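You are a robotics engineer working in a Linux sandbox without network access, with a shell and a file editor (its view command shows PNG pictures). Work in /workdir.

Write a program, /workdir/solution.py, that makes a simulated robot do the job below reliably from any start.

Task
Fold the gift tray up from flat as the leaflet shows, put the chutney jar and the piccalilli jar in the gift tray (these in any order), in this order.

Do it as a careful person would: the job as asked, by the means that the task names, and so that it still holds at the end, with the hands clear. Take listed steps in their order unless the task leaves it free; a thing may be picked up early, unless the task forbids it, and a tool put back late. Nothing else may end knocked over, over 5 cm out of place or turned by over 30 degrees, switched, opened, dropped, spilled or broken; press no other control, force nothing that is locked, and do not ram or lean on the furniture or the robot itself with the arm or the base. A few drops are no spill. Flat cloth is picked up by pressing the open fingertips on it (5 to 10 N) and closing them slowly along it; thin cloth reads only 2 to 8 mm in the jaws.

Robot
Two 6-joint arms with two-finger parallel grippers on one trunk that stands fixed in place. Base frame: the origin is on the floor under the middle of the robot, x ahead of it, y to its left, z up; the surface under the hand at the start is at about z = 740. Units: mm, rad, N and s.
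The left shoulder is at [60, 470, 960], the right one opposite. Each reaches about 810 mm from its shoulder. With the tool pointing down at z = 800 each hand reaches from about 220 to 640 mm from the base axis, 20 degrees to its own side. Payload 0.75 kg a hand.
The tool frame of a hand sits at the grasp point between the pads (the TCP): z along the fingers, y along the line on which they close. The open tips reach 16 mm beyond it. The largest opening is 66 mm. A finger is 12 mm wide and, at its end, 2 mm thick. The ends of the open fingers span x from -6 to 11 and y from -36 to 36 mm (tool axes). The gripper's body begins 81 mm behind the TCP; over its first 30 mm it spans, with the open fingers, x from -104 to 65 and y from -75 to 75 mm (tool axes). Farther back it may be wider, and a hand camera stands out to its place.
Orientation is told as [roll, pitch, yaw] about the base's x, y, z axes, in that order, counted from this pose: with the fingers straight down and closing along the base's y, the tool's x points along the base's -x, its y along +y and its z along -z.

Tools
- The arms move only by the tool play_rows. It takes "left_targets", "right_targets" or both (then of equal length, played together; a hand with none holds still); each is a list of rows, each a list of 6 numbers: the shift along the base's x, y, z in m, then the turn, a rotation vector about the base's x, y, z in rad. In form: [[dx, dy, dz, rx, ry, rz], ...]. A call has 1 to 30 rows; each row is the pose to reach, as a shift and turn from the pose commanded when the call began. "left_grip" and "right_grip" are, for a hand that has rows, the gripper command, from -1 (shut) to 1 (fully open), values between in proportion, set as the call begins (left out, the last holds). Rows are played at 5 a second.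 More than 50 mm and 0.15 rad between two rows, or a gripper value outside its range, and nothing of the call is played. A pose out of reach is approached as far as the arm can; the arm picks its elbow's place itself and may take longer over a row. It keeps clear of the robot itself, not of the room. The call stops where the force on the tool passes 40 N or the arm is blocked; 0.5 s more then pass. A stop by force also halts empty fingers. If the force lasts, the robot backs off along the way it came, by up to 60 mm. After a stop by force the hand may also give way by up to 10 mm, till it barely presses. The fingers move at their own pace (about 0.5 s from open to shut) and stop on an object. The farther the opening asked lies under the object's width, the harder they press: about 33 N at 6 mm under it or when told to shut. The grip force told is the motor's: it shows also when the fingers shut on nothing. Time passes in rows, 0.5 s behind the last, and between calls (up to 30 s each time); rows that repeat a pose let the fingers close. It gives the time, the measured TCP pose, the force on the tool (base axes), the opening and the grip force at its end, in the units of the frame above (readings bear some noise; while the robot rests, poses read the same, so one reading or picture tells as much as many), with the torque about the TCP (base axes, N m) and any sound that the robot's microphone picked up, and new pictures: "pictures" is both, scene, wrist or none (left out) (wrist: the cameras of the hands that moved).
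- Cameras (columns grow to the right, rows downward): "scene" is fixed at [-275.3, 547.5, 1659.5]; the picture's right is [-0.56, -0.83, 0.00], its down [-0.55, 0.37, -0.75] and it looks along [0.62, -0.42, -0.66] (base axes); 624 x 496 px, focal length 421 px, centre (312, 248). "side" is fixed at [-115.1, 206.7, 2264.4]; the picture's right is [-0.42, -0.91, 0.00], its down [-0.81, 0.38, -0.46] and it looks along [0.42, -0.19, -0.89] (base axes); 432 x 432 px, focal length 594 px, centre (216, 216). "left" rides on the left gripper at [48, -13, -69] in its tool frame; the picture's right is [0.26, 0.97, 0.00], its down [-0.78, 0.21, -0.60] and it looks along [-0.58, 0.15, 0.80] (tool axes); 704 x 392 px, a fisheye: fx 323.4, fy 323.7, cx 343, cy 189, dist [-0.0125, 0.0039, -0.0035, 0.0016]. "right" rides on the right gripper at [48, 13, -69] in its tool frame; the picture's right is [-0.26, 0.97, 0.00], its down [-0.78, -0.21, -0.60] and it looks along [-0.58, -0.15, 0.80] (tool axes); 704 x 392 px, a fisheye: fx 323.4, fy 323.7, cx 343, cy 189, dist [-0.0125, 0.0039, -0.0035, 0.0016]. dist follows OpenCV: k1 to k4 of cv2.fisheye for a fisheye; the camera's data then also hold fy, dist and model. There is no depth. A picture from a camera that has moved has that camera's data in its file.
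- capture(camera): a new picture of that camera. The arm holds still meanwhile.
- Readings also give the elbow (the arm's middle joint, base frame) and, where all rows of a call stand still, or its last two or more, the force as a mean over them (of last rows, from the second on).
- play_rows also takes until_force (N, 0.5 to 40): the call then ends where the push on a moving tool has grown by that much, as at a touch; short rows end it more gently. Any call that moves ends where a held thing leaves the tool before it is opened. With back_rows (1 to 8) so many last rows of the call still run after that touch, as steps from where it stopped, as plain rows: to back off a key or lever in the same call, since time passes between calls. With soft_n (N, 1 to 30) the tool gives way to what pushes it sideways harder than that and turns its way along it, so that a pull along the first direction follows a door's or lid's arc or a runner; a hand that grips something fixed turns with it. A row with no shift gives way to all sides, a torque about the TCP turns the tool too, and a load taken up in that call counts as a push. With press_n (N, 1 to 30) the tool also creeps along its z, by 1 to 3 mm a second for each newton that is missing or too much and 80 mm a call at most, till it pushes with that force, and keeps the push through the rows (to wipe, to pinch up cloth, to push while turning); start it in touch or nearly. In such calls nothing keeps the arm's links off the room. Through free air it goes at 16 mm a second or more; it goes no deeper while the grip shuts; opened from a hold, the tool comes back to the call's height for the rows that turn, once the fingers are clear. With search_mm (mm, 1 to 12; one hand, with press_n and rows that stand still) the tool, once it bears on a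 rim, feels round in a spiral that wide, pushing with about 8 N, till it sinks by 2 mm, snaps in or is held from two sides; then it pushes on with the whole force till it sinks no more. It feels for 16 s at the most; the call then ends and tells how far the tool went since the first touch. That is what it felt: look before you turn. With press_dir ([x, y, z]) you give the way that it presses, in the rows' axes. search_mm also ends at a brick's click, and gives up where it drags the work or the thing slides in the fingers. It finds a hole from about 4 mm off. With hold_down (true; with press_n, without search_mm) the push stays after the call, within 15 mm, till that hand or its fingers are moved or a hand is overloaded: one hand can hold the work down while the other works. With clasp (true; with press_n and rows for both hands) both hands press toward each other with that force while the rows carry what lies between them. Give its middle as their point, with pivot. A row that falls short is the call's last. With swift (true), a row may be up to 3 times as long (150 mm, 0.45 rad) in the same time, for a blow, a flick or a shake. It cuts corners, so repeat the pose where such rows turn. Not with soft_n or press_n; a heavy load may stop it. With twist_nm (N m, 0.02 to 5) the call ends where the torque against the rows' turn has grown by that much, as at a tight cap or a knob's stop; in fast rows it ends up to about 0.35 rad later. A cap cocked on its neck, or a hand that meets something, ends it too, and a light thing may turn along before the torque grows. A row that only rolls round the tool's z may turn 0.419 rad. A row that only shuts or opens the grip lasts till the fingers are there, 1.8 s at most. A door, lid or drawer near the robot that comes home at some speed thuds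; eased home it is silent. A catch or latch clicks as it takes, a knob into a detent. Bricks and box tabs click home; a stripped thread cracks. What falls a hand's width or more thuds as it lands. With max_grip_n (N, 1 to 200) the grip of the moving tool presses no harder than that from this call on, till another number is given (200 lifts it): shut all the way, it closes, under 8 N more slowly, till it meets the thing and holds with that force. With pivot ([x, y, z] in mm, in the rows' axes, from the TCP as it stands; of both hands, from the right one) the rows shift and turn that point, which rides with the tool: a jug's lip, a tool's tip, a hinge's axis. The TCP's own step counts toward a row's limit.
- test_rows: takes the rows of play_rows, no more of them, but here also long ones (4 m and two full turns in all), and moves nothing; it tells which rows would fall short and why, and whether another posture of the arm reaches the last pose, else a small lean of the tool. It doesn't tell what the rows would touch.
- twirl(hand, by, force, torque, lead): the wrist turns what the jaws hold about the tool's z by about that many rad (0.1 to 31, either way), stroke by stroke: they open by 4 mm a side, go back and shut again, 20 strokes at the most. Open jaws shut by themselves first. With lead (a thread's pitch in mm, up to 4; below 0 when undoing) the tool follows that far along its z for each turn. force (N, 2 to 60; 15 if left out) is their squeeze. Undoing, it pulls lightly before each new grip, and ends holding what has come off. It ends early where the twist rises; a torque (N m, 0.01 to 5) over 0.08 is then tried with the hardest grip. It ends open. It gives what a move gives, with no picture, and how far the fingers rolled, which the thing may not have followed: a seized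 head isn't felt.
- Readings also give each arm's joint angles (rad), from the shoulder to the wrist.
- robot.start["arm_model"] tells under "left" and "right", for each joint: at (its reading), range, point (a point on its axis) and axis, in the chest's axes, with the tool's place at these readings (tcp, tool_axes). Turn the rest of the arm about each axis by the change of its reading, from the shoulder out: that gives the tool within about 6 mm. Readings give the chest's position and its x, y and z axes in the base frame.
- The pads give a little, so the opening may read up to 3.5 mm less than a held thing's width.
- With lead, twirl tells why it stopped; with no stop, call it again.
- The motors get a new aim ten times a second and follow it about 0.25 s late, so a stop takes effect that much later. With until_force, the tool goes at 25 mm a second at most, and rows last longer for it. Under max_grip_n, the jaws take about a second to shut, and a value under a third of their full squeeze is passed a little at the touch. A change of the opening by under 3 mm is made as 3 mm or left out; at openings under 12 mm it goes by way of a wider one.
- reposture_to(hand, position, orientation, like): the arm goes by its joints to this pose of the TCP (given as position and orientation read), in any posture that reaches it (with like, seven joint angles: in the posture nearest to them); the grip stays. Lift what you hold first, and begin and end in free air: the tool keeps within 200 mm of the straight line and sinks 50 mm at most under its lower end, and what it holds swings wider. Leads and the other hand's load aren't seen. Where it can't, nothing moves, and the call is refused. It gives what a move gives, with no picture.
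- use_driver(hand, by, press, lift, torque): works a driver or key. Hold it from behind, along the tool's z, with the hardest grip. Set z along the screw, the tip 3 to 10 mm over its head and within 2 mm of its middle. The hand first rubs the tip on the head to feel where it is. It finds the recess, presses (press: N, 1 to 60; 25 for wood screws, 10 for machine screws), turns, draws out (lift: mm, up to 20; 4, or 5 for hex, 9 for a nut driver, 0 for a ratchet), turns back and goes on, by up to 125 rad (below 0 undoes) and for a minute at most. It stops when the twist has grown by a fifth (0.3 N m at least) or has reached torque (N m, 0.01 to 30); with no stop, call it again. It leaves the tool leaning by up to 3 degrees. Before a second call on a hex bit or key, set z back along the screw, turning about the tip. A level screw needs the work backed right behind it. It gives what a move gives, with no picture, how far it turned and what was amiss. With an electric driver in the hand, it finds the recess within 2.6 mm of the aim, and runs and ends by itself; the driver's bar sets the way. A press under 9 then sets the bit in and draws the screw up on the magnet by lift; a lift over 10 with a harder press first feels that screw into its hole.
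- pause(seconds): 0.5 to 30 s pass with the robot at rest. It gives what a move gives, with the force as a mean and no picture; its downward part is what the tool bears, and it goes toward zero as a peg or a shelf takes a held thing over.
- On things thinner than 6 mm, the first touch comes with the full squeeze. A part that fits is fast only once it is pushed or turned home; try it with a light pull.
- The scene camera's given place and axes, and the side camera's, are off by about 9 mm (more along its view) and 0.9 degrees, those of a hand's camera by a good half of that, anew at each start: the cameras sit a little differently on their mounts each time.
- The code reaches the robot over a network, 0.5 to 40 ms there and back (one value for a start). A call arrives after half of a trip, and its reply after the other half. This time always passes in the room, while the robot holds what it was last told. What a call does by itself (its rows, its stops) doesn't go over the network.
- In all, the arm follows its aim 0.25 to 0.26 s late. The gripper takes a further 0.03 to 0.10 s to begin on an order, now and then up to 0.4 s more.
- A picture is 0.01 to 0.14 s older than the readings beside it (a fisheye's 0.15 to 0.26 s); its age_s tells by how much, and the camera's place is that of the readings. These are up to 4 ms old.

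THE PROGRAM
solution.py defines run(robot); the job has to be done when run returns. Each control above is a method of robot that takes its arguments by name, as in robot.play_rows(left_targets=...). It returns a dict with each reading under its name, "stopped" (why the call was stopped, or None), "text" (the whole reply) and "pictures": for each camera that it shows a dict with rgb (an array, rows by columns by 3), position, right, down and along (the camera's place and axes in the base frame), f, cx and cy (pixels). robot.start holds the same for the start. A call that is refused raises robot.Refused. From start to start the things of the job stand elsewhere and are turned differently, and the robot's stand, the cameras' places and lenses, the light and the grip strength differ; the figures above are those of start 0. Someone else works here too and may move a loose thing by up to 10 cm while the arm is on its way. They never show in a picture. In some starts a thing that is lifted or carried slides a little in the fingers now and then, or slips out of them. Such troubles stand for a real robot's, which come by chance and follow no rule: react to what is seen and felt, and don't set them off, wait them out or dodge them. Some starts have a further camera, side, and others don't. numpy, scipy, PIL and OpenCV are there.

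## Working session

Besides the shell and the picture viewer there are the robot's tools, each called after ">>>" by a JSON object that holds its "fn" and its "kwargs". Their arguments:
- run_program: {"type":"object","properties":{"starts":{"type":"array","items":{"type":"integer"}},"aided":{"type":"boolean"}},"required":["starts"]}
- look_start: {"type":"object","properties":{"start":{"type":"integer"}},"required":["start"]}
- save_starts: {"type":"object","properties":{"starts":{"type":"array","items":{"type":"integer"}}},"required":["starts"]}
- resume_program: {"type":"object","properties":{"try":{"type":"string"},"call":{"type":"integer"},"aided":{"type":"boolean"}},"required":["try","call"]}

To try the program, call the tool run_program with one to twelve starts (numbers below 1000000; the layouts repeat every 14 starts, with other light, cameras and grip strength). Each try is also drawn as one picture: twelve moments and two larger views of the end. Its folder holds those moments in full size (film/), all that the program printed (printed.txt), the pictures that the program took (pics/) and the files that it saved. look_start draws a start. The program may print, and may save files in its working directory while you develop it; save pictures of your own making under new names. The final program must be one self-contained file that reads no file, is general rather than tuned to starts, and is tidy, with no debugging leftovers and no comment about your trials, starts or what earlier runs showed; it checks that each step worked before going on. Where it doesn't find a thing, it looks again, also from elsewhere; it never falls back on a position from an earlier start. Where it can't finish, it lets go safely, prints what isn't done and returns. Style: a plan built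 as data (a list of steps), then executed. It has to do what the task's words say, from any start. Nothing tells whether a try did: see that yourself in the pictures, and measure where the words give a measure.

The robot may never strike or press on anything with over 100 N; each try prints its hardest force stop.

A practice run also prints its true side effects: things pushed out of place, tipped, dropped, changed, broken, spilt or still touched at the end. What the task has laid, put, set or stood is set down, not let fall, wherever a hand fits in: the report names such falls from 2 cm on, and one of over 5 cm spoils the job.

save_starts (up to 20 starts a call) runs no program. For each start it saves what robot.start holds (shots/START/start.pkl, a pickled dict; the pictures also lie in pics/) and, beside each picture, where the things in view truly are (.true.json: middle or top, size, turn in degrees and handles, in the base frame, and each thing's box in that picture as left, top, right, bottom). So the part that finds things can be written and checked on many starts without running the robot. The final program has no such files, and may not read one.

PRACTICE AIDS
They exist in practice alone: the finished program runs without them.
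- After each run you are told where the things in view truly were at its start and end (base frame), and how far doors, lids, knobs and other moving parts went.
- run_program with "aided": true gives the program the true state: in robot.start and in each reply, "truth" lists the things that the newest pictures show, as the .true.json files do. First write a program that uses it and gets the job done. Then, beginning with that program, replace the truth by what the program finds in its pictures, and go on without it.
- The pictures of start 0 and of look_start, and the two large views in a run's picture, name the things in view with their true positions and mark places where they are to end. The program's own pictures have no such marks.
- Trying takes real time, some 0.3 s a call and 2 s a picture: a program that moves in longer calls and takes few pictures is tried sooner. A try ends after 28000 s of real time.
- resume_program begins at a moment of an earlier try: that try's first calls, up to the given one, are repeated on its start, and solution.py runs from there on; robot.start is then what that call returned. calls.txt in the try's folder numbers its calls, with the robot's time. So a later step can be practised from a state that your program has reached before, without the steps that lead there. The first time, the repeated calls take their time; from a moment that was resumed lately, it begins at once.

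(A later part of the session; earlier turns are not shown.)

View /workdir/view/a.png

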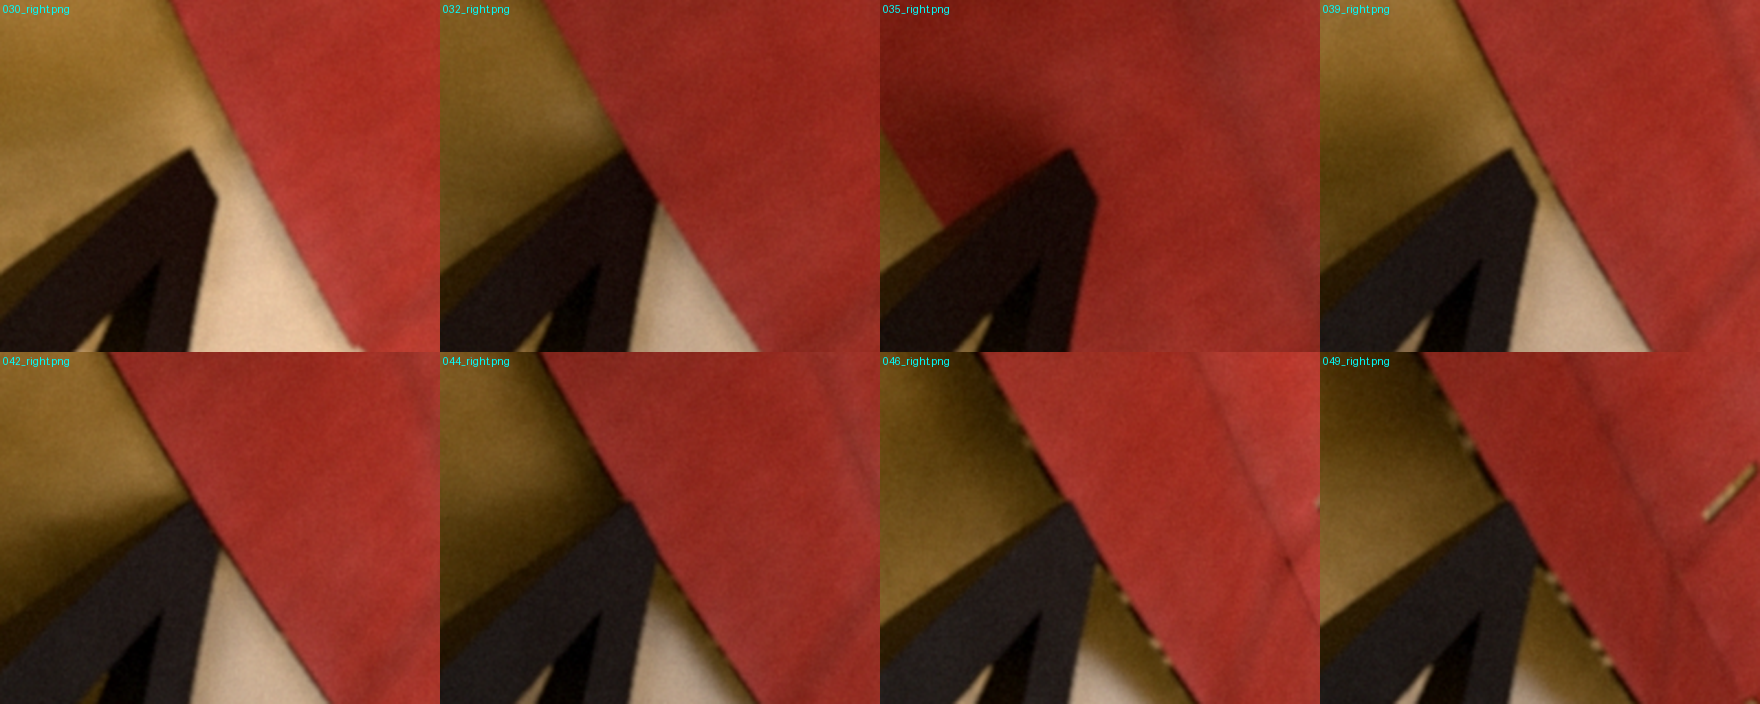

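```bash
cd /workdir && ls -la . src tools exp runs view 2>/dev/null | head -120
```

```text
.:
total 76
drwxr-xr-x 11 agent agent  4096 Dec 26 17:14 .
drwxr-xr-x 22 root  root   4096 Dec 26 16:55 ..
drwxr-xr-x  2 agent agent  4096 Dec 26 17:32 __pycache__
drwxr-xr-x  2 agent agent  4096 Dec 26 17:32 exp
drwxr-xr-x  2 agent agent  4096 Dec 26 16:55 pics
drwxr-xr-x 10 agent agent  4096 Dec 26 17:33 runs
drwxr-xr-x 16 agent agent  4096 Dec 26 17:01 shots
-rw-r--r--  1 agent agent 25363 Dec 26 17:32 solution.py
drwxr-xr-x  2 agent agent  4096 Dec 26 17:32 src
drwxr-xr-x  3 agent agent  4096 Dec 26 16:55 start0
drwxr-xr-x  2 agent agent  4096 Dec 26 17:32 tools
drwxr-xr-x  2 agent agent  4096 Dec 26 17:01 view

exp:
total 28
drwxr-xr-x  2 agent agent 4096 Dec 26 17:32 .
drwxr-xr-x 11 agent agent 4096 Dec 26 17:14 ..
-rw-r--r--  1 agent agent 1113 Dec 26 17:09 e1.py
-rw-r--r--  1 agent agent 1056 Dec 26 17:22 e2.py
-rw-r--r--  1 agent agent 1621 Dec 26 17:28 e3.py
-rw-r--r--  1 agent agent  852 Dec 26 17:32 e4.py
-rw-r--r--  1 agent agent  903 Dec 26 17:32 state.py

runs:
total 40
drwxr-xr-x 10 agent agent 4096 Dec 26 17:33 .
drwxr-xr-x 11 agent agent 4096 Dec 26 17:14 ..
drwxr-xr-x  4 agent agent 4096 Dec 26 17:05 002_start2
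drwxr-xr-x  4 agent agent 4096 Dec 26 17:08 003_start2
drwxr-xr-x  4 agent agent 4096 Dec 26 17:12 004_start2
drwxr-xr-x  4 agent agent 4096 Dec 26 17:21 005_start2
drwxr-xr-x  4 agent agent 4096 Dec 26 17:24 006_start2
drwxr-xr-x  4 agent agent 4096 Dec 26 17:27 007_start11
drwxr-xr-x  4 agent agent 4096 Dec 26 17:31 008_start11
drwxr-xr-x  4 agent agent 4096 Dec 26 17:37 009_start11

src:
total 36
drwxr-xr-x  2 agent agent  4096 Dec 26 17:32 .
drwxr-xr-x 11 agent agent  4096 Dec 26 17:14 ..
-rw-r--r--  1 agent agent  1810 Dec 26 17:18 a_math.py
-rw-r--r--  1 agent agent 14861 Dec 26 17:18 b_vision.py
-rw-r--r--  1 agent agent  6937 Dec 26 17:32 xlib.py

tools:
total 36
drwxr-xr-x  2 agent agent 4096 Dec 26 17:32 .
drwxr-xr-x 11 agent agent 4096 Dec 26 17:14 ..
-rw-r--r--  1 agent agent 1472 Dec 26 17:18 dv.py
-rw-r--r--  1 agent agent  718 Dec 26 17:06 kin.py
-rwxr-xr-x  1 agent agent  127 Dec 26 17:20 mk.sh
-rw-r--r--  1 agent agent  691 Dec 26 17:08 mont.py
-rw-r--r--  1 agent agent  359 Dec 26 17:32 st.py
-rw-r--r--  1 agent agent 1009 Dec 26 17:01 summ.py
-rw-r--r--  1 agent agent 1039 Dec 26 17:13 vt.py

view:
total 7928
drwxr-xr-x  2 agent agent    4096 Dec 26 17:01 .
drwxr-xr-x 11 agent agent    4096 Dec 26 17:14 ..
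-rw-r--r--  1 agent agent 1023222 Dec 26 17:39 a.png
-rw-r--r--  1 agent agent  795496 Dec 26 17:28 b.png
-rw-r--r--  1 agent agent 3953383 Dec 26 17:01 scenes0.png
-rw-r--r--  1 agent agent 2329716 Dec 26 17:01 scenes1.png
```

```bash
cd /workdir && cat src/a_math.py src/b_vision.py
```

```text
import cv2
import numpy as np
from scipy.ndimage import map_coordinates
from scipy.spatial.transform import Rotation

# ----------------------------------------------------------------------------
# Poses. Lengths are in mm. A pose is a 4 x 4 matrix. The "hand frame" sits at
# the TCP: y is the line on which the jaws close, z points back along the
# fingers, and it equals the base axes when the orientation reads [0, 0, 0].
# ----------------------------------------------------------------------------

HANDS = ("left", "right")
SIDE = {"left": 1.0, "right": -1.0}


def vec(*numbers):
    return np.array(numbers, float)


def unit(v):
    return v / (np.linalg.norm(v, axis=-1, keepdims=True) + 1e-12)


def turn(rotvec):
    return cv2.Rodrigues(np.array(rotvec, float))[0]


def rotvec(matrix):
    return Rotation.from_matrix(matrix).as_rotvec()


def about_x(degrees):
    return turn([np.radians(degrees), 0, 0])


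def about_y(degrees):
    return turn([0, np.radians(degrees), 0])


def about_z(degrees):
    return turn([0, 0, np.radians(degrees)])


def pose(position=(0, 0, 0), rotation=np.eye(3)):
    matrix = np.eye(4)
    matrix[:3, :3] = rotation
    matrix[:3, 3] = position
    return matrix


def inverse(matrix):
    return pose(-matrix[:3, :3].T @ matrix[:3, 3], matrix[:3, :3].T)


def carry(matrix, points):
    return np.asarray(points, float) @ matrix[:3, :3].T + matrix[:3, 3]


def nudge(six):
    return pose(six[:3], turn(six[3:6]))


def heading(matrix):
    return np.degrees(np.arctan2(matrix[1, 0], matrix[0, 0]))


def wrap(degrees, period=360.0):
    return (degrees + period / 2) % period - period / 2


def read_pose(reply, hand):
    rotation = Rotation.from_euler("xyz", reply[hand + "_orientation"]).as_matrix()
    return pose(reply[hand + "_position"], rotation)


# ----------------------------------------------------------------------------
# Pictures
# ----------------------------------------------------------------------------


class View:
    """A picture with its lens, and its pose as the robot gives it."""

    def __init__(self, picture):
        self.rgb = np.asarray(picture["rgb"]).astype(np.float32)
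        self.red = self.rgb[..., 0]
        self.pale = (self.rgb[..., 1] + 1) / (self.red + 2)  # low on the red card
        self.focal = vec(picture["f"], picture.get("fy", picture["f"]))
        self.centre = vec(picture["cx"], picture["cy"])
        self.dist = picture["dist"] if picture.get("model") == "fisheye" else None
        axes = np.array([picture[k] for k in ("right", "down", "along")], float).T
        self.pose = pose(picture["position"], Rotation.from_matrix(axes).as_matrix())
        self.usable = np.ones(self.red.shape, np.uint8)

    def _bent(self, angle):
        k, a = self.dist, angle * angle
        return angle * (1 + a * (k[0] + a * (k[1] + a * (k[2] + a * k[3]))))

    def project(self, points):
        """Pixels of points given in the camera's axes."""
        if self.dist is None:
            depth = np.maximum(points[..., 2:], 1.0)
            return self.centre + self.focal * points[..., :2] / depth
        radius = np.hypot(points[..., 0], points[..., 1]) + 1e-9
        angle = np.minimum(np.arctan2(radius, points[..., 2]), 1.5)
        return self.centre + self.focal * points[..., :2] * (self._bent(angle) / radius)[..., None]

    def rays(self, pixels):
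        """Unit directions, in the camera's axes, of pixels."""
        flat = (np.asarray(pixels, float) - self.centre) / self.focal
        if self.dist is None:
            return unit(np.concatenate([flat, np.ones_like(flat[..., :1])], -1))
        radius = np.linalg.norm(flat, axis=-1, keepdims=True) + 1e-9
        angle = radius.copy()
        for _ in range(4):
            angle += radius - self._bent(angle)
        return np.concatenate([flat / radius * np.sin(angle), np.cos(angle)], -1)

    @staticmethod
    def sample(image, pixels, order=1):
        return map_coordinates(image, [pixels[..., 1], pixels[..., 0]], order=order, cval=0)

    def cover(self, points, margin):
        """Marks the convex body with these corners (camera's axes) as hiding the scene."""
        steps = np.linspace(0, 1, 5)[:, None, None, None]
        dense = (points[:, None] * steps + points[None] * (1 - steps)).reshape(-1, 3)
        dense = dense[dense[:, 2] > 5]
        if len(dense) > 2:
            hull = cv2.convexHull(np.clip(self.project(dense), -3000, 3000).astype(np.int32))
            cv2.fillConvexPoly(self.usable, hull, 0)
            cv2.polylines(self.usable, [hull], True, 0, 2 * margin)


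def find_steps(view, image, pixels, normals, reach, accept):
    """Looks along each normal for the best step up in `image`.

    accept(inner, outer) gets the pixels on both sides of each candidate.
    Returns the places of the steps, and which of them were found.
    """
    offsets = np.arange(-reach - 3, reach + 3.01, 0.5)
    line = pixels[:, None] + normals[:, None] * offsets[None, :, None]
    values = view.sample(image, line)
    rise = values[:, 8:-4] - values[:, 4:-8]
    rise = rise * accept(line[:, 2:-10], line[:, 10:-2])
    best = np.argmax(rise * (1 - 0.4 * np.abs(offsets[6:-6]) / reach), axis=1)
    rows = np.arange(len(pixels))
    window = values[rows[:, None], best[:, None] + np.arange(3, 10)]
    slope = np.maximum(np.diff(window, axis=1), 0) ** 2 + 1e-12
    place = offsets[best + 6] + slope @ np.linspace(-1.25, 1.25, 6) / slope.sum(1)
    return pixels + normals * place[:, None], rise[rows, best] > 0


def fit_edges(predict, values, prior, spread, found, normals, scale):
    """Robust least squares: moves the predicted pixels onto the found edges."""
    values = values.copy()
    for _ in range(4):
        here = predict(values)
        miss = ((here - found) * normals).sum(1)
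        slopes = np.stack([((predict(values + 1e-3 * step) - here) * normals).sum(1) * 1e3
                           for step in np.diag(spread)], 1)
        weight = 1 / (1 + (miss / scale) ** 2) / (2 * scale) ** 2
        normal = slopes.T @ (slopes * weight[:, None]) + np.eye(len(values))
        values -= spread * np.linalg.solve(normal, slopes.T @ (miss * weight) + (values - prior) / spread)
    miss = ((predict(values) - found) * normals).sum(1)
    return values, miss, spread * np.sqrt(np.diag(np.linalg.inv(normal)))


# ----------------------------------------------------------------------------
# The gripper, in the hand frame. A finger's y counts from its pad outward.
# ----------------------------------------------------------------------------

TIP_NEAR, TIP_FAR = vec(-7.9, 0, -16), vec(1.8, 0, -16)
FINGER_EDGES = [(vec(-7.9, 1.95, -16), vec(-17.6, 22.4, 31.7), 12),
                (TIP_NEAR, TIP_FAR, 6),
                (TIP_FAR, vec(19, 4.7, 31.7), 12)]
FINGER_BLADE = np.array([TIP_NEAR, TIP_FAR, (-7.9, 2, -16), (1.8, 2, -16),
                         (-19, 5, 38), (-19, 25, 38), (27, 7, 55), (27, 28, 55)], float)
FINGER_HEEL = np.array([(x, y, z) for y in (5.5, 28)
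                        for x, z in ((-19, 34), (-29, 42), (-31, 50), (-26, 58), (27, 58))], float)


def on_finger(points, side, opening):
    return (points + vec(0, opening / 2, 0)) * vec(1, side, 1)


def calibrate_mount(view, mount, opening):
    """The pose of a hand camera in the hand frame, from its view of the open fingers."""
    points, along, inside = [], [], []
    for side in (1, -1):
        for start, end, count in FINGER_EDGES:
            for share in np.linspace(0.15, 0.8, count):
                points.append(on_finger(start + share * (end - start), side, opening))
                along.append(unit(end - start) * vec(1, side, 1))
                inside.append(on_finger(vec(-1, 5, 5), side, opening))
    points, along, inside = np.array(points), np.array(along), np.array(inside)

    def seen(values, what):
        return view.project(carry(inverse(mount @ nudge(values)), what))

    def dark_to_bright(inner, outer):
        low, high = view.sample(view.red, inner), view.sample(view.red, outer)
        return (low < 110) & (high > low + 45)

    values, spread = np.zeros(6), vec(7, 7, 7, 0.006, 0.006, 0.006)
    for reach in (45, 30, 16, 8, 4, 3):
        pixels = seen(values, points)
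        normals = unit(seen(values, points + along) - pixels)[:, ::-1] * vec(1, -1)
        normals *= np.sign(((pixels - seen(values, inside)) * normals).sum(1))[:, None]
        found, good = find_steps(view, view.red, pixels, normals, reach, dark_to_bright)
        if good.sum() < 30:
            return None
        values, miss, _ = fit_edges(lambda v: seen(v, points[good]), values, np.zeros(6), spread,
                                    found[good], normals[good], max(0.3, reach / 6))
    return mount @ nudge(values) if (np.abs(miss) < 0.7).sum() >= 50 else None


# ----------------------------------------------------------------------------
# The card. Its frame: origin on the table under the middle of the floor, x
# along the long walls, z up. A panel is named by its kind and by the signs of
# the end (x) and the side (y) where it lies.
# ----------------------------------------------------------------------------

CARD = 2.0
WALL_HINGE, WALL_EDGE, EAR_HINGE = 56.0, 108.0, 83.4
END_HINGE, TOP_HINGE, FLAP_HINGE, FLAP_EDGE = 85.7, 137.8, 142.5, 193.1


def build_panels():
    """name: (parent, point on the crease, its axis, outline when flat)."""
    def across(*half):
        return list(half) + [(x, -y) for x, y in reversed(half)]

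    panels = {"floor": (None, None, None, np.array(across((-END_HINGE, WALL_HINGE), (END_HINGE, WALL_HINGE))))}
    for s in (1, -1):
        wall = [(-EAR_HINGE, WALL_HINGE), (-EAR_HINGE, WALL_EDGE), (EAR_HINGE, WALL_EDGE), (EAR_HINGE, WALL_HINGE)]
        panels["wall", s] = ("floor", vec(0, s * WALL_HINGE, 1), vec(s, 0, 0), np.array(wall) * (1, s))
    for e in (1, -1):
        axis = vec(0, -e, 0)
        ear = [(EAR_HINGE, 58.7), (EAR_HINGE, 106.5), (110.4, 104.8), (135.3, 90.7), (135.3, 62), (132, 58.7)]
        for s in (1, -1):
            panels["ear", e, s] = (("wall", s), vec(e * EAR_HINGE, 0, 1), axis, np.array(ear) * (e, s))
        parent = "floor"
        for kind, near, far in (("end", (END_HINGE, 57.1), (TOP_HINGE, 57.1)),
                                ("top", (TOP_HINGE, 53.9), (FLAP_HINGE, 53.7)),
                                ("flap", (FLAP_HINGE, 53.7), (FLAP_EDGE, 50.9))):
            panels[kind, e] = (parent, vec(e * near[0], 0, 1), axis, np.array(across(near, far)) * (e, 1))
            parent = (kind, e)
    return panels


PANELS = build_panels()
NAMES = list(PANELS)
CREASES = NAMES[1:]
SLOTS = [np.array([(79.7, 18.3), (79.7, 41.4), (82.9, 41.4), (82.9, 18.3)]) * (e, s)
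         for e in (1, -1) for s in (1, -1)]


def outline_sides(outline):
    """Start, end and outward normal of each side of a convex outline."""
    ends = np.roll(outline, -1, 0)
    normals = unit(ends - outline)[:, ::-1] * (1, -1)
    return outline, ends, normals * np.sign(((outline - outline.mean(0)) * normals).sum(1))[:, None]


def build_edge_points():
    """Points along all edges: panel, place when flat, outward normal, whether on a slot."""
    rows = []
    shapes = [(i, PANELS[name][3], 1) for i, name in enumerate(NAMES)] + [(0, slot, -1) for slot in SLOTS]
    for index, outline, sign in shapes:
        for start, end, normal in zip(*outline_sides(outline)):
            count = int(np.linalg.norm(end - start) / 5.5)
            for share in (np.arange(count) + 1) / (count + 1):
                x, y = start + share * (end - start)
                if not (abs(x) > FLAP_EDGE - 0.1 and 17 < abs(y) < 43):  # not on the tabs
                    rows.append((index, x, y, 1, *(sign * normal), 0, sign < 0))
    rows = np.array(rows, float)
    return rows[:, 0].astype(int), rows[:, 1:4], rows[:, 4:7], rows[:, 7] > 0


EDGE_PANEL, EDGE_POINT, EDGE_NORMAL, EDGE_IN_SLOT = build_edge_points()
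PANEL_SIDES = [outline_sides(PANELS[name][3]) for name in NAMES]


def panel_poses(angles):
    """Where each panel goes from its flat place, for crease angles in degrees."""
    poses = {"floor": np.eye(4)}
    for name in CREASES:
        parent, point, axis, _ = PANELS[name]
        rotation = turn(axis * np.radians(angles[name]))
        poses[name] = poses[parent] @ pose(point - rotation @ point, rotation)
    return poses


def ray_hits(poses, rays):
    """Distance along each ray (from the origin) to each panel; inf where it misses."""
    depths = np.full((len(rays), len(NAMES)), np.inf)
    for index, (starts, _, normals) in enumerate(PANEL_SIDES):
        back = inverse(poses[index])
        origin, way = back[:3, 3], rays @ back[:3, :3].T
        depth = (1 - origin[2]) / (way[:, 2] + 1e-12)
        spot = origin[:2] + way[:, :2] * depth[:, None]
        inside = (spot @ normals.T < (starts * normals).sum(1) + 0.01).all(1) & (depth > 0)
        depths[inside, index] = depth[inside]
    return depths


class Fit:
    """The card as matched to one picture: its pose and crease angles, and how well they match."""

    def __init__(self, view, card, angles, free, place_spread, reaches):
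        """free: {crease: spread in degrees}; place_spread: 3 in mm, 3 in degrees (card axes)."""
        self.view, self.first, self.given, self.free = view, card, dict(angles), list(free)
        prior = np.concatenate([np.zeros(6), [angles[name] for name in free]])
        spread = np.concatenate([place_spread[:3], np.radians(place_spread[3:]), list(free.values())])
        values, doubt = prior.copy(), spread
        self.count, self.share = 0, 0.0
        for reach in reaches:
            panels, points, pixels, normals = self._outline(values, reach)
            found, good = find_steps(view, view.pale, pixels, normals, reach, self._card_to_ground)
            if good.sum() < 12:
                self.count, self.share = 0, 0.0
                break
            values, miss, doubt = fit_edges(
                lambda v: view.project(self._placed(self._poses(v), panels[good], points[good])),
                values, prior, spread, found[good], normals[good], max(0.4, reach / 5))
            self.count = int((np.abs(miss) < 1.2).sum())
            self.share = self.count / len(pixels)
            self.shown = pixels, found[good][np.abs(miss) < 1.2]
        self.card, self.angles = self._state(values)
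        self.place_doubt = float(np.linalg.norm(doubt[:3]))
        self.doubt = dict(zip(self.free, doubt[6:]))

    def _state(self, values):
        return self.first @ nudge(values), {**self.given, **dict(zip(self.free, values[6:]))}

    def _poses(self, values):
        card, angles = self._state(values)
        return inverse(self.view.pose) @ card @ np.array(list(panel_poses(angles).values()))

    @staticmethod
    def _placed(poses, panels, points):
        return np.einsum("nij,nj->ni", poses[panels, :3, :3], points) + poses[panels, :3, 3]

    def _card_to_ground(self, inner, outer):
        view = self.view
        return ((view.sample(view.pale, inner) < 0.46) & (view.sample(view.pale, outer) > 0.55)
                & (view.sample(view.red, inner) > 45) & (view.sample(view.red, outer) > 75)
                & (view.sample(view.usable, outer, 0) > 0))

    def _outline(self, values, reach):
        """The edge points that should show against the ground, with their pixels and normals."""
        view, poses, panels = self.view, self._poses(values), EDGE_PANEL
        middle = self._placed(poses, panels, EDGE_POINT)
        facing = -np.sign((poses[panels, :3, 2] * middle).sum(1))
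        points = EDGE_POINT + facing[:, None] * vec(0, 0, 0.45 * CARD)
        placed = self._placed(poses, panels, points)
        pixels = view.project(placed)
        along = view.project(self._placed(poses, panels, points + np.cross(EDGE_NORMAL, (0, 0, 1)))) - pixels
        outward = view.project(self._placed(poses, panels, points + EDGE_NORMAL)) - pixels
        normals = unit(along)[:, ::-1] * (1, -1)
        width = (outward * normals).sum(1)
        normals *= np.sign(width)[:, None]
        beyond = ray_hits(poses, view.rays(view.project(middle) + 2.5 * normals))
        beyond[EDGE_IN_SLOT, 0] = np.inf
        within = ray_hits(poses, view.rays(view.project(middle) - 2.0 * normals))
        keep = np.isinf(beyond).all(1) & np.isfinite(within).any(1) & (placed[:, 2] > 10)
        keep &= ~EDGE_IN_SLOT | ((np.abs(width) > 0.9) & (reach <= 6))
        for shift in (-3, 3):
            probe = pixels + shift * normals
            keep &= (view.sample(view.usable, probe, 0) > 0) & (view.sample(view.red, probe) > 45)
        return panels[keep], points[keep], pixels[keep], normals[keep]
```

```bash
cd /workdir && cat src/xlib.py && cat tools/mk.sh tools/st.py tools/dv.py tools/mont.py && cat exp/e4.py
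```

```text
import pickle
np.set_printoptions(precision=1, suppress=True, linewidth=220)
A = vec; Rx, Ry, Rz = about_x, about_y, about_z
I3 = np.eye(3)
LOG = []
FLAT = {n: 0.0 for n in CREASES}
FLIP = np.diag([-1.0, 1.0, -1.0])
def ik(h, P):
    T = P[:3, :3] @ FLIP
    w = P[:3, 3] - 199.7 * T[:, 2] - A(60, 470 * SIDE[h], 960)
    a1 = np.arctan2(w[1], w[0]); r = np.hypot(w[0], w[1]); d = np.linalg.norm(w)
    l1, l2, off = np.hypot(59.55, 300), 300.0, np.arctan2(59.55, 300)
    b = np.arccos(np.clip((d * d - l1 * l1 - l2 * l2) / (2 * l1 * l2), -1, 1))
    u = np.arctan2(r, w[2]) - np.arctan2(l2 * np.sin(b), l1 + l2 * np.cos(b))
    q2, q3 = u - off, b + off
    M = (turn([0, 0, a1]) @ turn([0, q2 + q3, 0])).T @ T
    q5 = np.arccos(np.clip(M[2, 2], -1, 1)); a4 = np.arctan2(M[1, 2], M[0, 2]); a6 = np.arctan2(M[2, 1], -M[2, 0])
    s = -SIDE[h]
    return A(s * a1, q2, q3, s * a4, q5, s * a6), d
def tipat(p, H, side=0, w=0.0):
    """hand pose whose fingertip (side +1/-1, or 0 = middle) lies at p"""
    return pose(np.asarray(p, float) - H @ A(-3, side * w / 2, -16), H)
class X:
    """all poses are 'true' poses; s.fix[h] = (dp, dR) maps read -> true"""
    def __init__(s, robot, state=None):
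        s.rb = robot; s.r = robot.start
        s.cmd = {h: read_pose(s.r, h) for h in HANDS}
        s.fix = {h: (np.zeros(3), I3) for h in HANDS}
        s.mount = {}
        if state: s.cmd, s.fix, s.mount = [{h: (tuple(map(np.array, v)) if isinstance(v, tuple) else np.array(v)) for h, v in d.items()} for d in state]
        s.n = globals().get('CALL', 0) if state else 0
        s.keep('start', s.r)
    def state(s):
        f = lambda v: tuple(np.round(a, 5).tolist() for a in v) if isinstance(v, tuple) else np.round(v, 5).tolist()
        return [{h: f(v) for h, v in d.items()} for d in (s.cmd, s.fix, s.mount)]
    def keep(s, tag, r, kw=None):
        LOG.append(dict(n=s.n, tag=tag, r=dict(r), kw=kw, state=s.state())); s.n += 1
    def save(s): pickle.dump(LOG, open('log.pkl', 'wb'))
    def true(s, h, P): return pose(P[:3, 3] + s.fix[h][0], s.fix[h][1] @ P[:3, :3])
    def raw(s, h, P): return pose(P[:3, 3] - s.fix[h][0], s.fix[h][1].T @ P[:3, :3])
    def now(s, h): return s.true(h, read_pose(s.r, h))
    def aim(s, h): return s.true(h, s.cmd[h])
    def w(s, h): return s.r[h + '_gripper_width']
    def tip(s, h, side=0): return carry(s.now(h), A(-3, side * s.w(h) / 2, -16))
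    def path(s, tag='', step=30.0, astep=0.14, hold=0, grip=None, quiet=False, **kw):
        hands = [h for h in HANDS if h in kw]
        way = {h: kw.pop(h) for h in hands}
        for h in hands:
            if not isinstance(way[h], list): way[h] = [way[h]]
        rows = {h: [] for h in hands}
        cur = {h: s.cmd[h] for h in hands}
        for i in range(max(len(w) for w in way.values())):
            nx = {}
            for h in hands:
                w = way[h][min(i, len(way[h]) - 1)]
                nx[h] = cur[h] if w is None else s.raw(h, w)
            d = {h: (nx[h][:3, 3] - cur[h][:3, 3], rotvec(nx[h][:3, :3] @ cur[h][:3, :3].T)) for h in hands}
            n = max(1, *[int(np.ceil(max(np.linalg.norm(d[h][0]) / step, np.linalg.norm(d[h][1]) / astep) - 1e-6)) for h in hands])
            for h in hands: rows[h] += [pose(cur[h][:3, 3] + d[h][0] * k / n, turn(d[h][1] * k / n) @ cur[h][:3, :3]) for k in range(1, n + 1)]
            cur = nx
        for h in hands:
            rows[h] += [rows[h][-1]] * hold
            for P in rows[h]:
                q, dd = ik(h, P)
                if dd > 600 or q[1] > 1.21 or abs(q[5]) > 3.03: raise RuntimeError('reach %s %s %s %s %s' % (tag, h, P[:3, 3], q, dd))
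        N = len(rows[hands[0]])
        pics = kw.pop('pictures', None)
        for a in range(0, N, 30):
            args = dict(kw)
            for h in hands:
                C = s.cmd[h]
                args[h + '_targets'] = [[*map(float, (P[:3, 3] - C[:3, 3]) / 1000), *map(float, rotvec(P[:3, :3] @ C[:3, :3].T))] for P in rows[h][a:a + 30]]
                if grip and h in grip: args[h + '_grip'] = float(grip[h] / 33 - 1)
            if pics and a + 30 >= N: args['pictures'] = pics
            s.r = s.rb.play_rows(**args)
            for h in hands: s.cmd[h] = rows[h][a:a + 30][-1]
            bad = s.r['stopped'] or 'out of reach' in s.r['text']
            if bad or 'press_n' in kw:
                for h in hands: s.cmd[h] = read_pose(s.r, h)
            s.keep(tag, s.r, args)
            if bad: break
        if not quiet or bad: s.tell(tag, hands)
        return s.r
    def tell(s, tag, hands=HANDS):
        t = '%d %s' % (s.n - 1, tag)
        for h in hands:
            t += ' | %s tip%s e%s F%s w%.1f' % (h[0], s.tip(h), s.now(h)[:3, 3] - s.aim(h)[:3, 3], np.array(s.r[h + '_contact_force']), s.w(h))
        if s.r['stopped']: t += ' STOP ' + str(s.r['stopped'])
        for ln in s.r['text'].split('\n'):
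            if not ln.startswith(('time', 'left_', 'right_', 'chest', 'left joints', 'right joints', 'stops so', 'stopped')): t += ' // ' + ln[:160]
        print(t)
    def cap(s, cam, tag=''):
        r = s.rb.capture(camera=cam); s.keep('cap ' + cam + ' ' + tag, r); return r
    def truth(s, r=None):
        return {t['name'].replace('gift tray ', ''): t for t in (r or s.r).get('truth', [])}
    def angles(s, tag='', cam='side'):
        T = s.truth(s.cap(cam, tag))
        ab = lambda n: ''.join(w[0] for w in n.split())
        g = T.get('gift tray', {})
        print('   ', tag, g.get('centre'), g.get('yaw'), g.get('tilt'), ' '.join('%s=%.0f' % (ab(n), t['now']) for n, t in sorted(T.items()) if 'now' in t and abs(t['now']) > .5))
        if g: s.card = pose((*g['centre'][:2], 740), Rz(g['yaw']))
        return T
    def view(s, h):
        v = View(s.cap(h)['pictures'][h]); H = read_pose(s.r, h)
        if h not in s.mount: s.mount[h] = calibrate_mount(v, inverse(H) @ v.pose, s.w(h))
        v.pose = s.now(h) @ s.mount[h]
        for sd in (1, -1):
            for part in (FINGER_BLADE, FINGER_HEEL): v.cover(carry(inverse(s.mount[h]), on_finger(part, sd, s.w(h))), 3)
        return v
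    def calib(s, h, angles=FLAT, free={}, wide=True):
        f = Fit(s.view(h), s.card, angles, free, A(20, 20, 15, 3, 3, 5) if wide else A(4, 4, 4, 1.5, 1.5, 1.5), (40, 25, 15, 8, 5, 3, 2) if wide else (15, 8, 5, 3, 2))
        T = s.card @ inverse(f.card) @ s.now(h); H = read_pose(s.r, h)
        s.fix[h] = (T[:3, 3] - H[:3, 3], T[:3, :3] @ H[:3, :3].T)
        print('    calib', h, f.count, '%.2f' % f.place_doubt, s.fix[h][0], np.degrees(rotvec(s.fix[h][1])), 'tips', s.tip(h, 1), s.tip(h, -1))
        return f
    def settle(s, tag, n=2, **goal):
        for _ in range(n):
            s.path(tag, hold=1, quiet=True, **{h: pose(s.aim(h)[:3, 3] + (P[:3, 3] - s.now(h)[:3, 3]), P[:3, :3] @ s.now(h)[:3, :3].T @ s.aim(h)[:3, :3]) for h, P in goal.items()})
        s.tell(tag, list(goal))
def moved(P, *d): return pose(P[:3, 3] + A(*d), P[:3, :3])
#!/bin/bash
cd /workdir; cat src/a_math.py src/b_vision.py "$@" > solution.py; python3 -m py_compile solution.py && echo built
import pickle,sys,glob
d=glob.glob('/workdir/runs/%03d_*'%int(sys.argv[1]))[0]
L=pickle.load(open(d+'/log.pkl','rb')); l=[l for l in L if l['n']==int(sys.argv[2])][0]
open('/workdir/exp/state.py','w').write('STATE = %r\nCALL = %d\n'%(l['state'],l['n'])); print(d,l['tag'],[c for c in open(d+'/calls.txt') if c.startswith(sys.argv[2]+' ')],l['r'].get('time'))
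import json,pickle,glob,sys,time
for f in ('a_math','b_vision'): exec(open(f'/workdir/src/{f}.py').read())
np.set_printoptions(precision=2,suppress=True,linewidth=200)
FLAT={n:0.0 for n in CREASES}
def loadpic(f):
    d=json.load(open(f.replace('.png','.json'))); d['rgb']=cv2.imread(f)[:,:,::-1].copy(); return d
def draw(view,card,angles,fit=None,sc=1):
    im=view.rgb.astype(np.uint8).copy(); im[view.usable==0,2]+=50
    im=cv2.resize(im,None,fx=sc,fy=sc,interpolation=cv2.INTER_CUBIC)
    for n,P in panel_poses(angles).items():
        o=PANELS[n][3]; o2=np.roll(o,-1,0); pts=np.concatenate([a+(b-a)*np.linspace(0,1,10)[:,None] for a,b in zip(o,o2)])
        uv=view.project(carry(inverse(view.pose)@card@P,np.c_[pts,np.ones(len(pts))]))
        cv2.polylines(im,[np.clip(((uv+.5)*sc-.5)*8,-1e5,1e5).astype(np.int32)],True,(0,255,255),1,cv2.LINE_AA,3)
    if fit is not None and hasattr(fit,'shown'):
        for p in fit.shown[1]: cv2.circle(im,tuple(((p+.5)*sc).astype(int)),2,(0,255,0),-1)
    return im
def sheet(ims,cols,f='/workdir/view/a.png'):
    h=max(i.shape[0] for i in ims);w=max(i.shape[1] for i in ims)
    M=np.zeros((h*((len(ims)+cols-1)//cols),w*cols,3),np.uint8)
    for k,i in enumerate(ims): M[(k//cols)*h:(k//cols)*h+i.shape[0],(k%cols)*w:(k%cols)*w+i.shape[1]]=i
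    cv2.imwrite(f,M[:,:,::-1])
def maskfingers(v,mount,w):
    for s in(1,-1):
        for part in(FINGER_BLADE,FINGER_HEEL): v.cover(carry(inverse(mount),on_finger(part,s,w)),3)
import sys
from PIL import Image, ImageDraw
# usage: mont.py out cols scale [crop=l,t,r,b] files...
out,cols,sc=sys.argv[1],int(sys.argv[2]),float(sys.argv[3]); fs=sys.argv[4:]; crop=None
if fs[0].startswith('crop='): crop=tuple(map(int,fs.pop(0)[5:].split(',')))
ims=[Image.open(f).convert('RGB') for f in fs]
if crop: ims=[i.crop(crop) for i in ims]
ims=[i.resize((int(i.width*sc),int(i.height*sc)),Image.LANCZOS) for i in ims]
w=max(i.width for i in ims);h=max(i.height for i in ims)
M=Image.new('RGB',(w*cols,h*((len(ims)+cols-1)//cols)))
for k,i in enumerate(ims):
    ImageDraw.Draw(i).text((3,3),fs[k].split('/')[-1],fill=(0,255,255)); M.paste(i,((k%cols)*w,(k//cols)*h))
M.save(out)
def run(robot):
    x = X(robot, STATE)
    try:
        x.angles(); K = x.card
        T = lambda y, z, th=50: K @ tipat((40, y, z), Rx(th), -1, 66)
        x.path('out', right=[T(-125, 60), T(-125, 12)], hold=1, quiet=True); x.angles('out')
        for (y, z), dwell in (((-56, 40), 0), ((-56, 40), 10), ((-40, 38), 0), ((-28, 30), 0), ((-28, 30), 10), ((-22, 20), 0), ((-18, 10), 0), ((-18, -5), 0)):
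            x.path('push', right=[T(-95, 26), T(-65, 42), T(y, 42), T(y, z)], hold=1, step=12, quiet=True); x.angles('pushed')
            if dwell:
                x.keep('pause', robot.pause(seconds=dwell)); x.angles('dwelt')
            x.path('back', right=[T(y - 10, 45), T(-70, 45), T(-110, 25)], hold=1, step=12, quiet=True); x.angles('back')
        x.keep('pause', robot.pause(seconds=20)); x.angles('later')
    finally:
        x.save()
```

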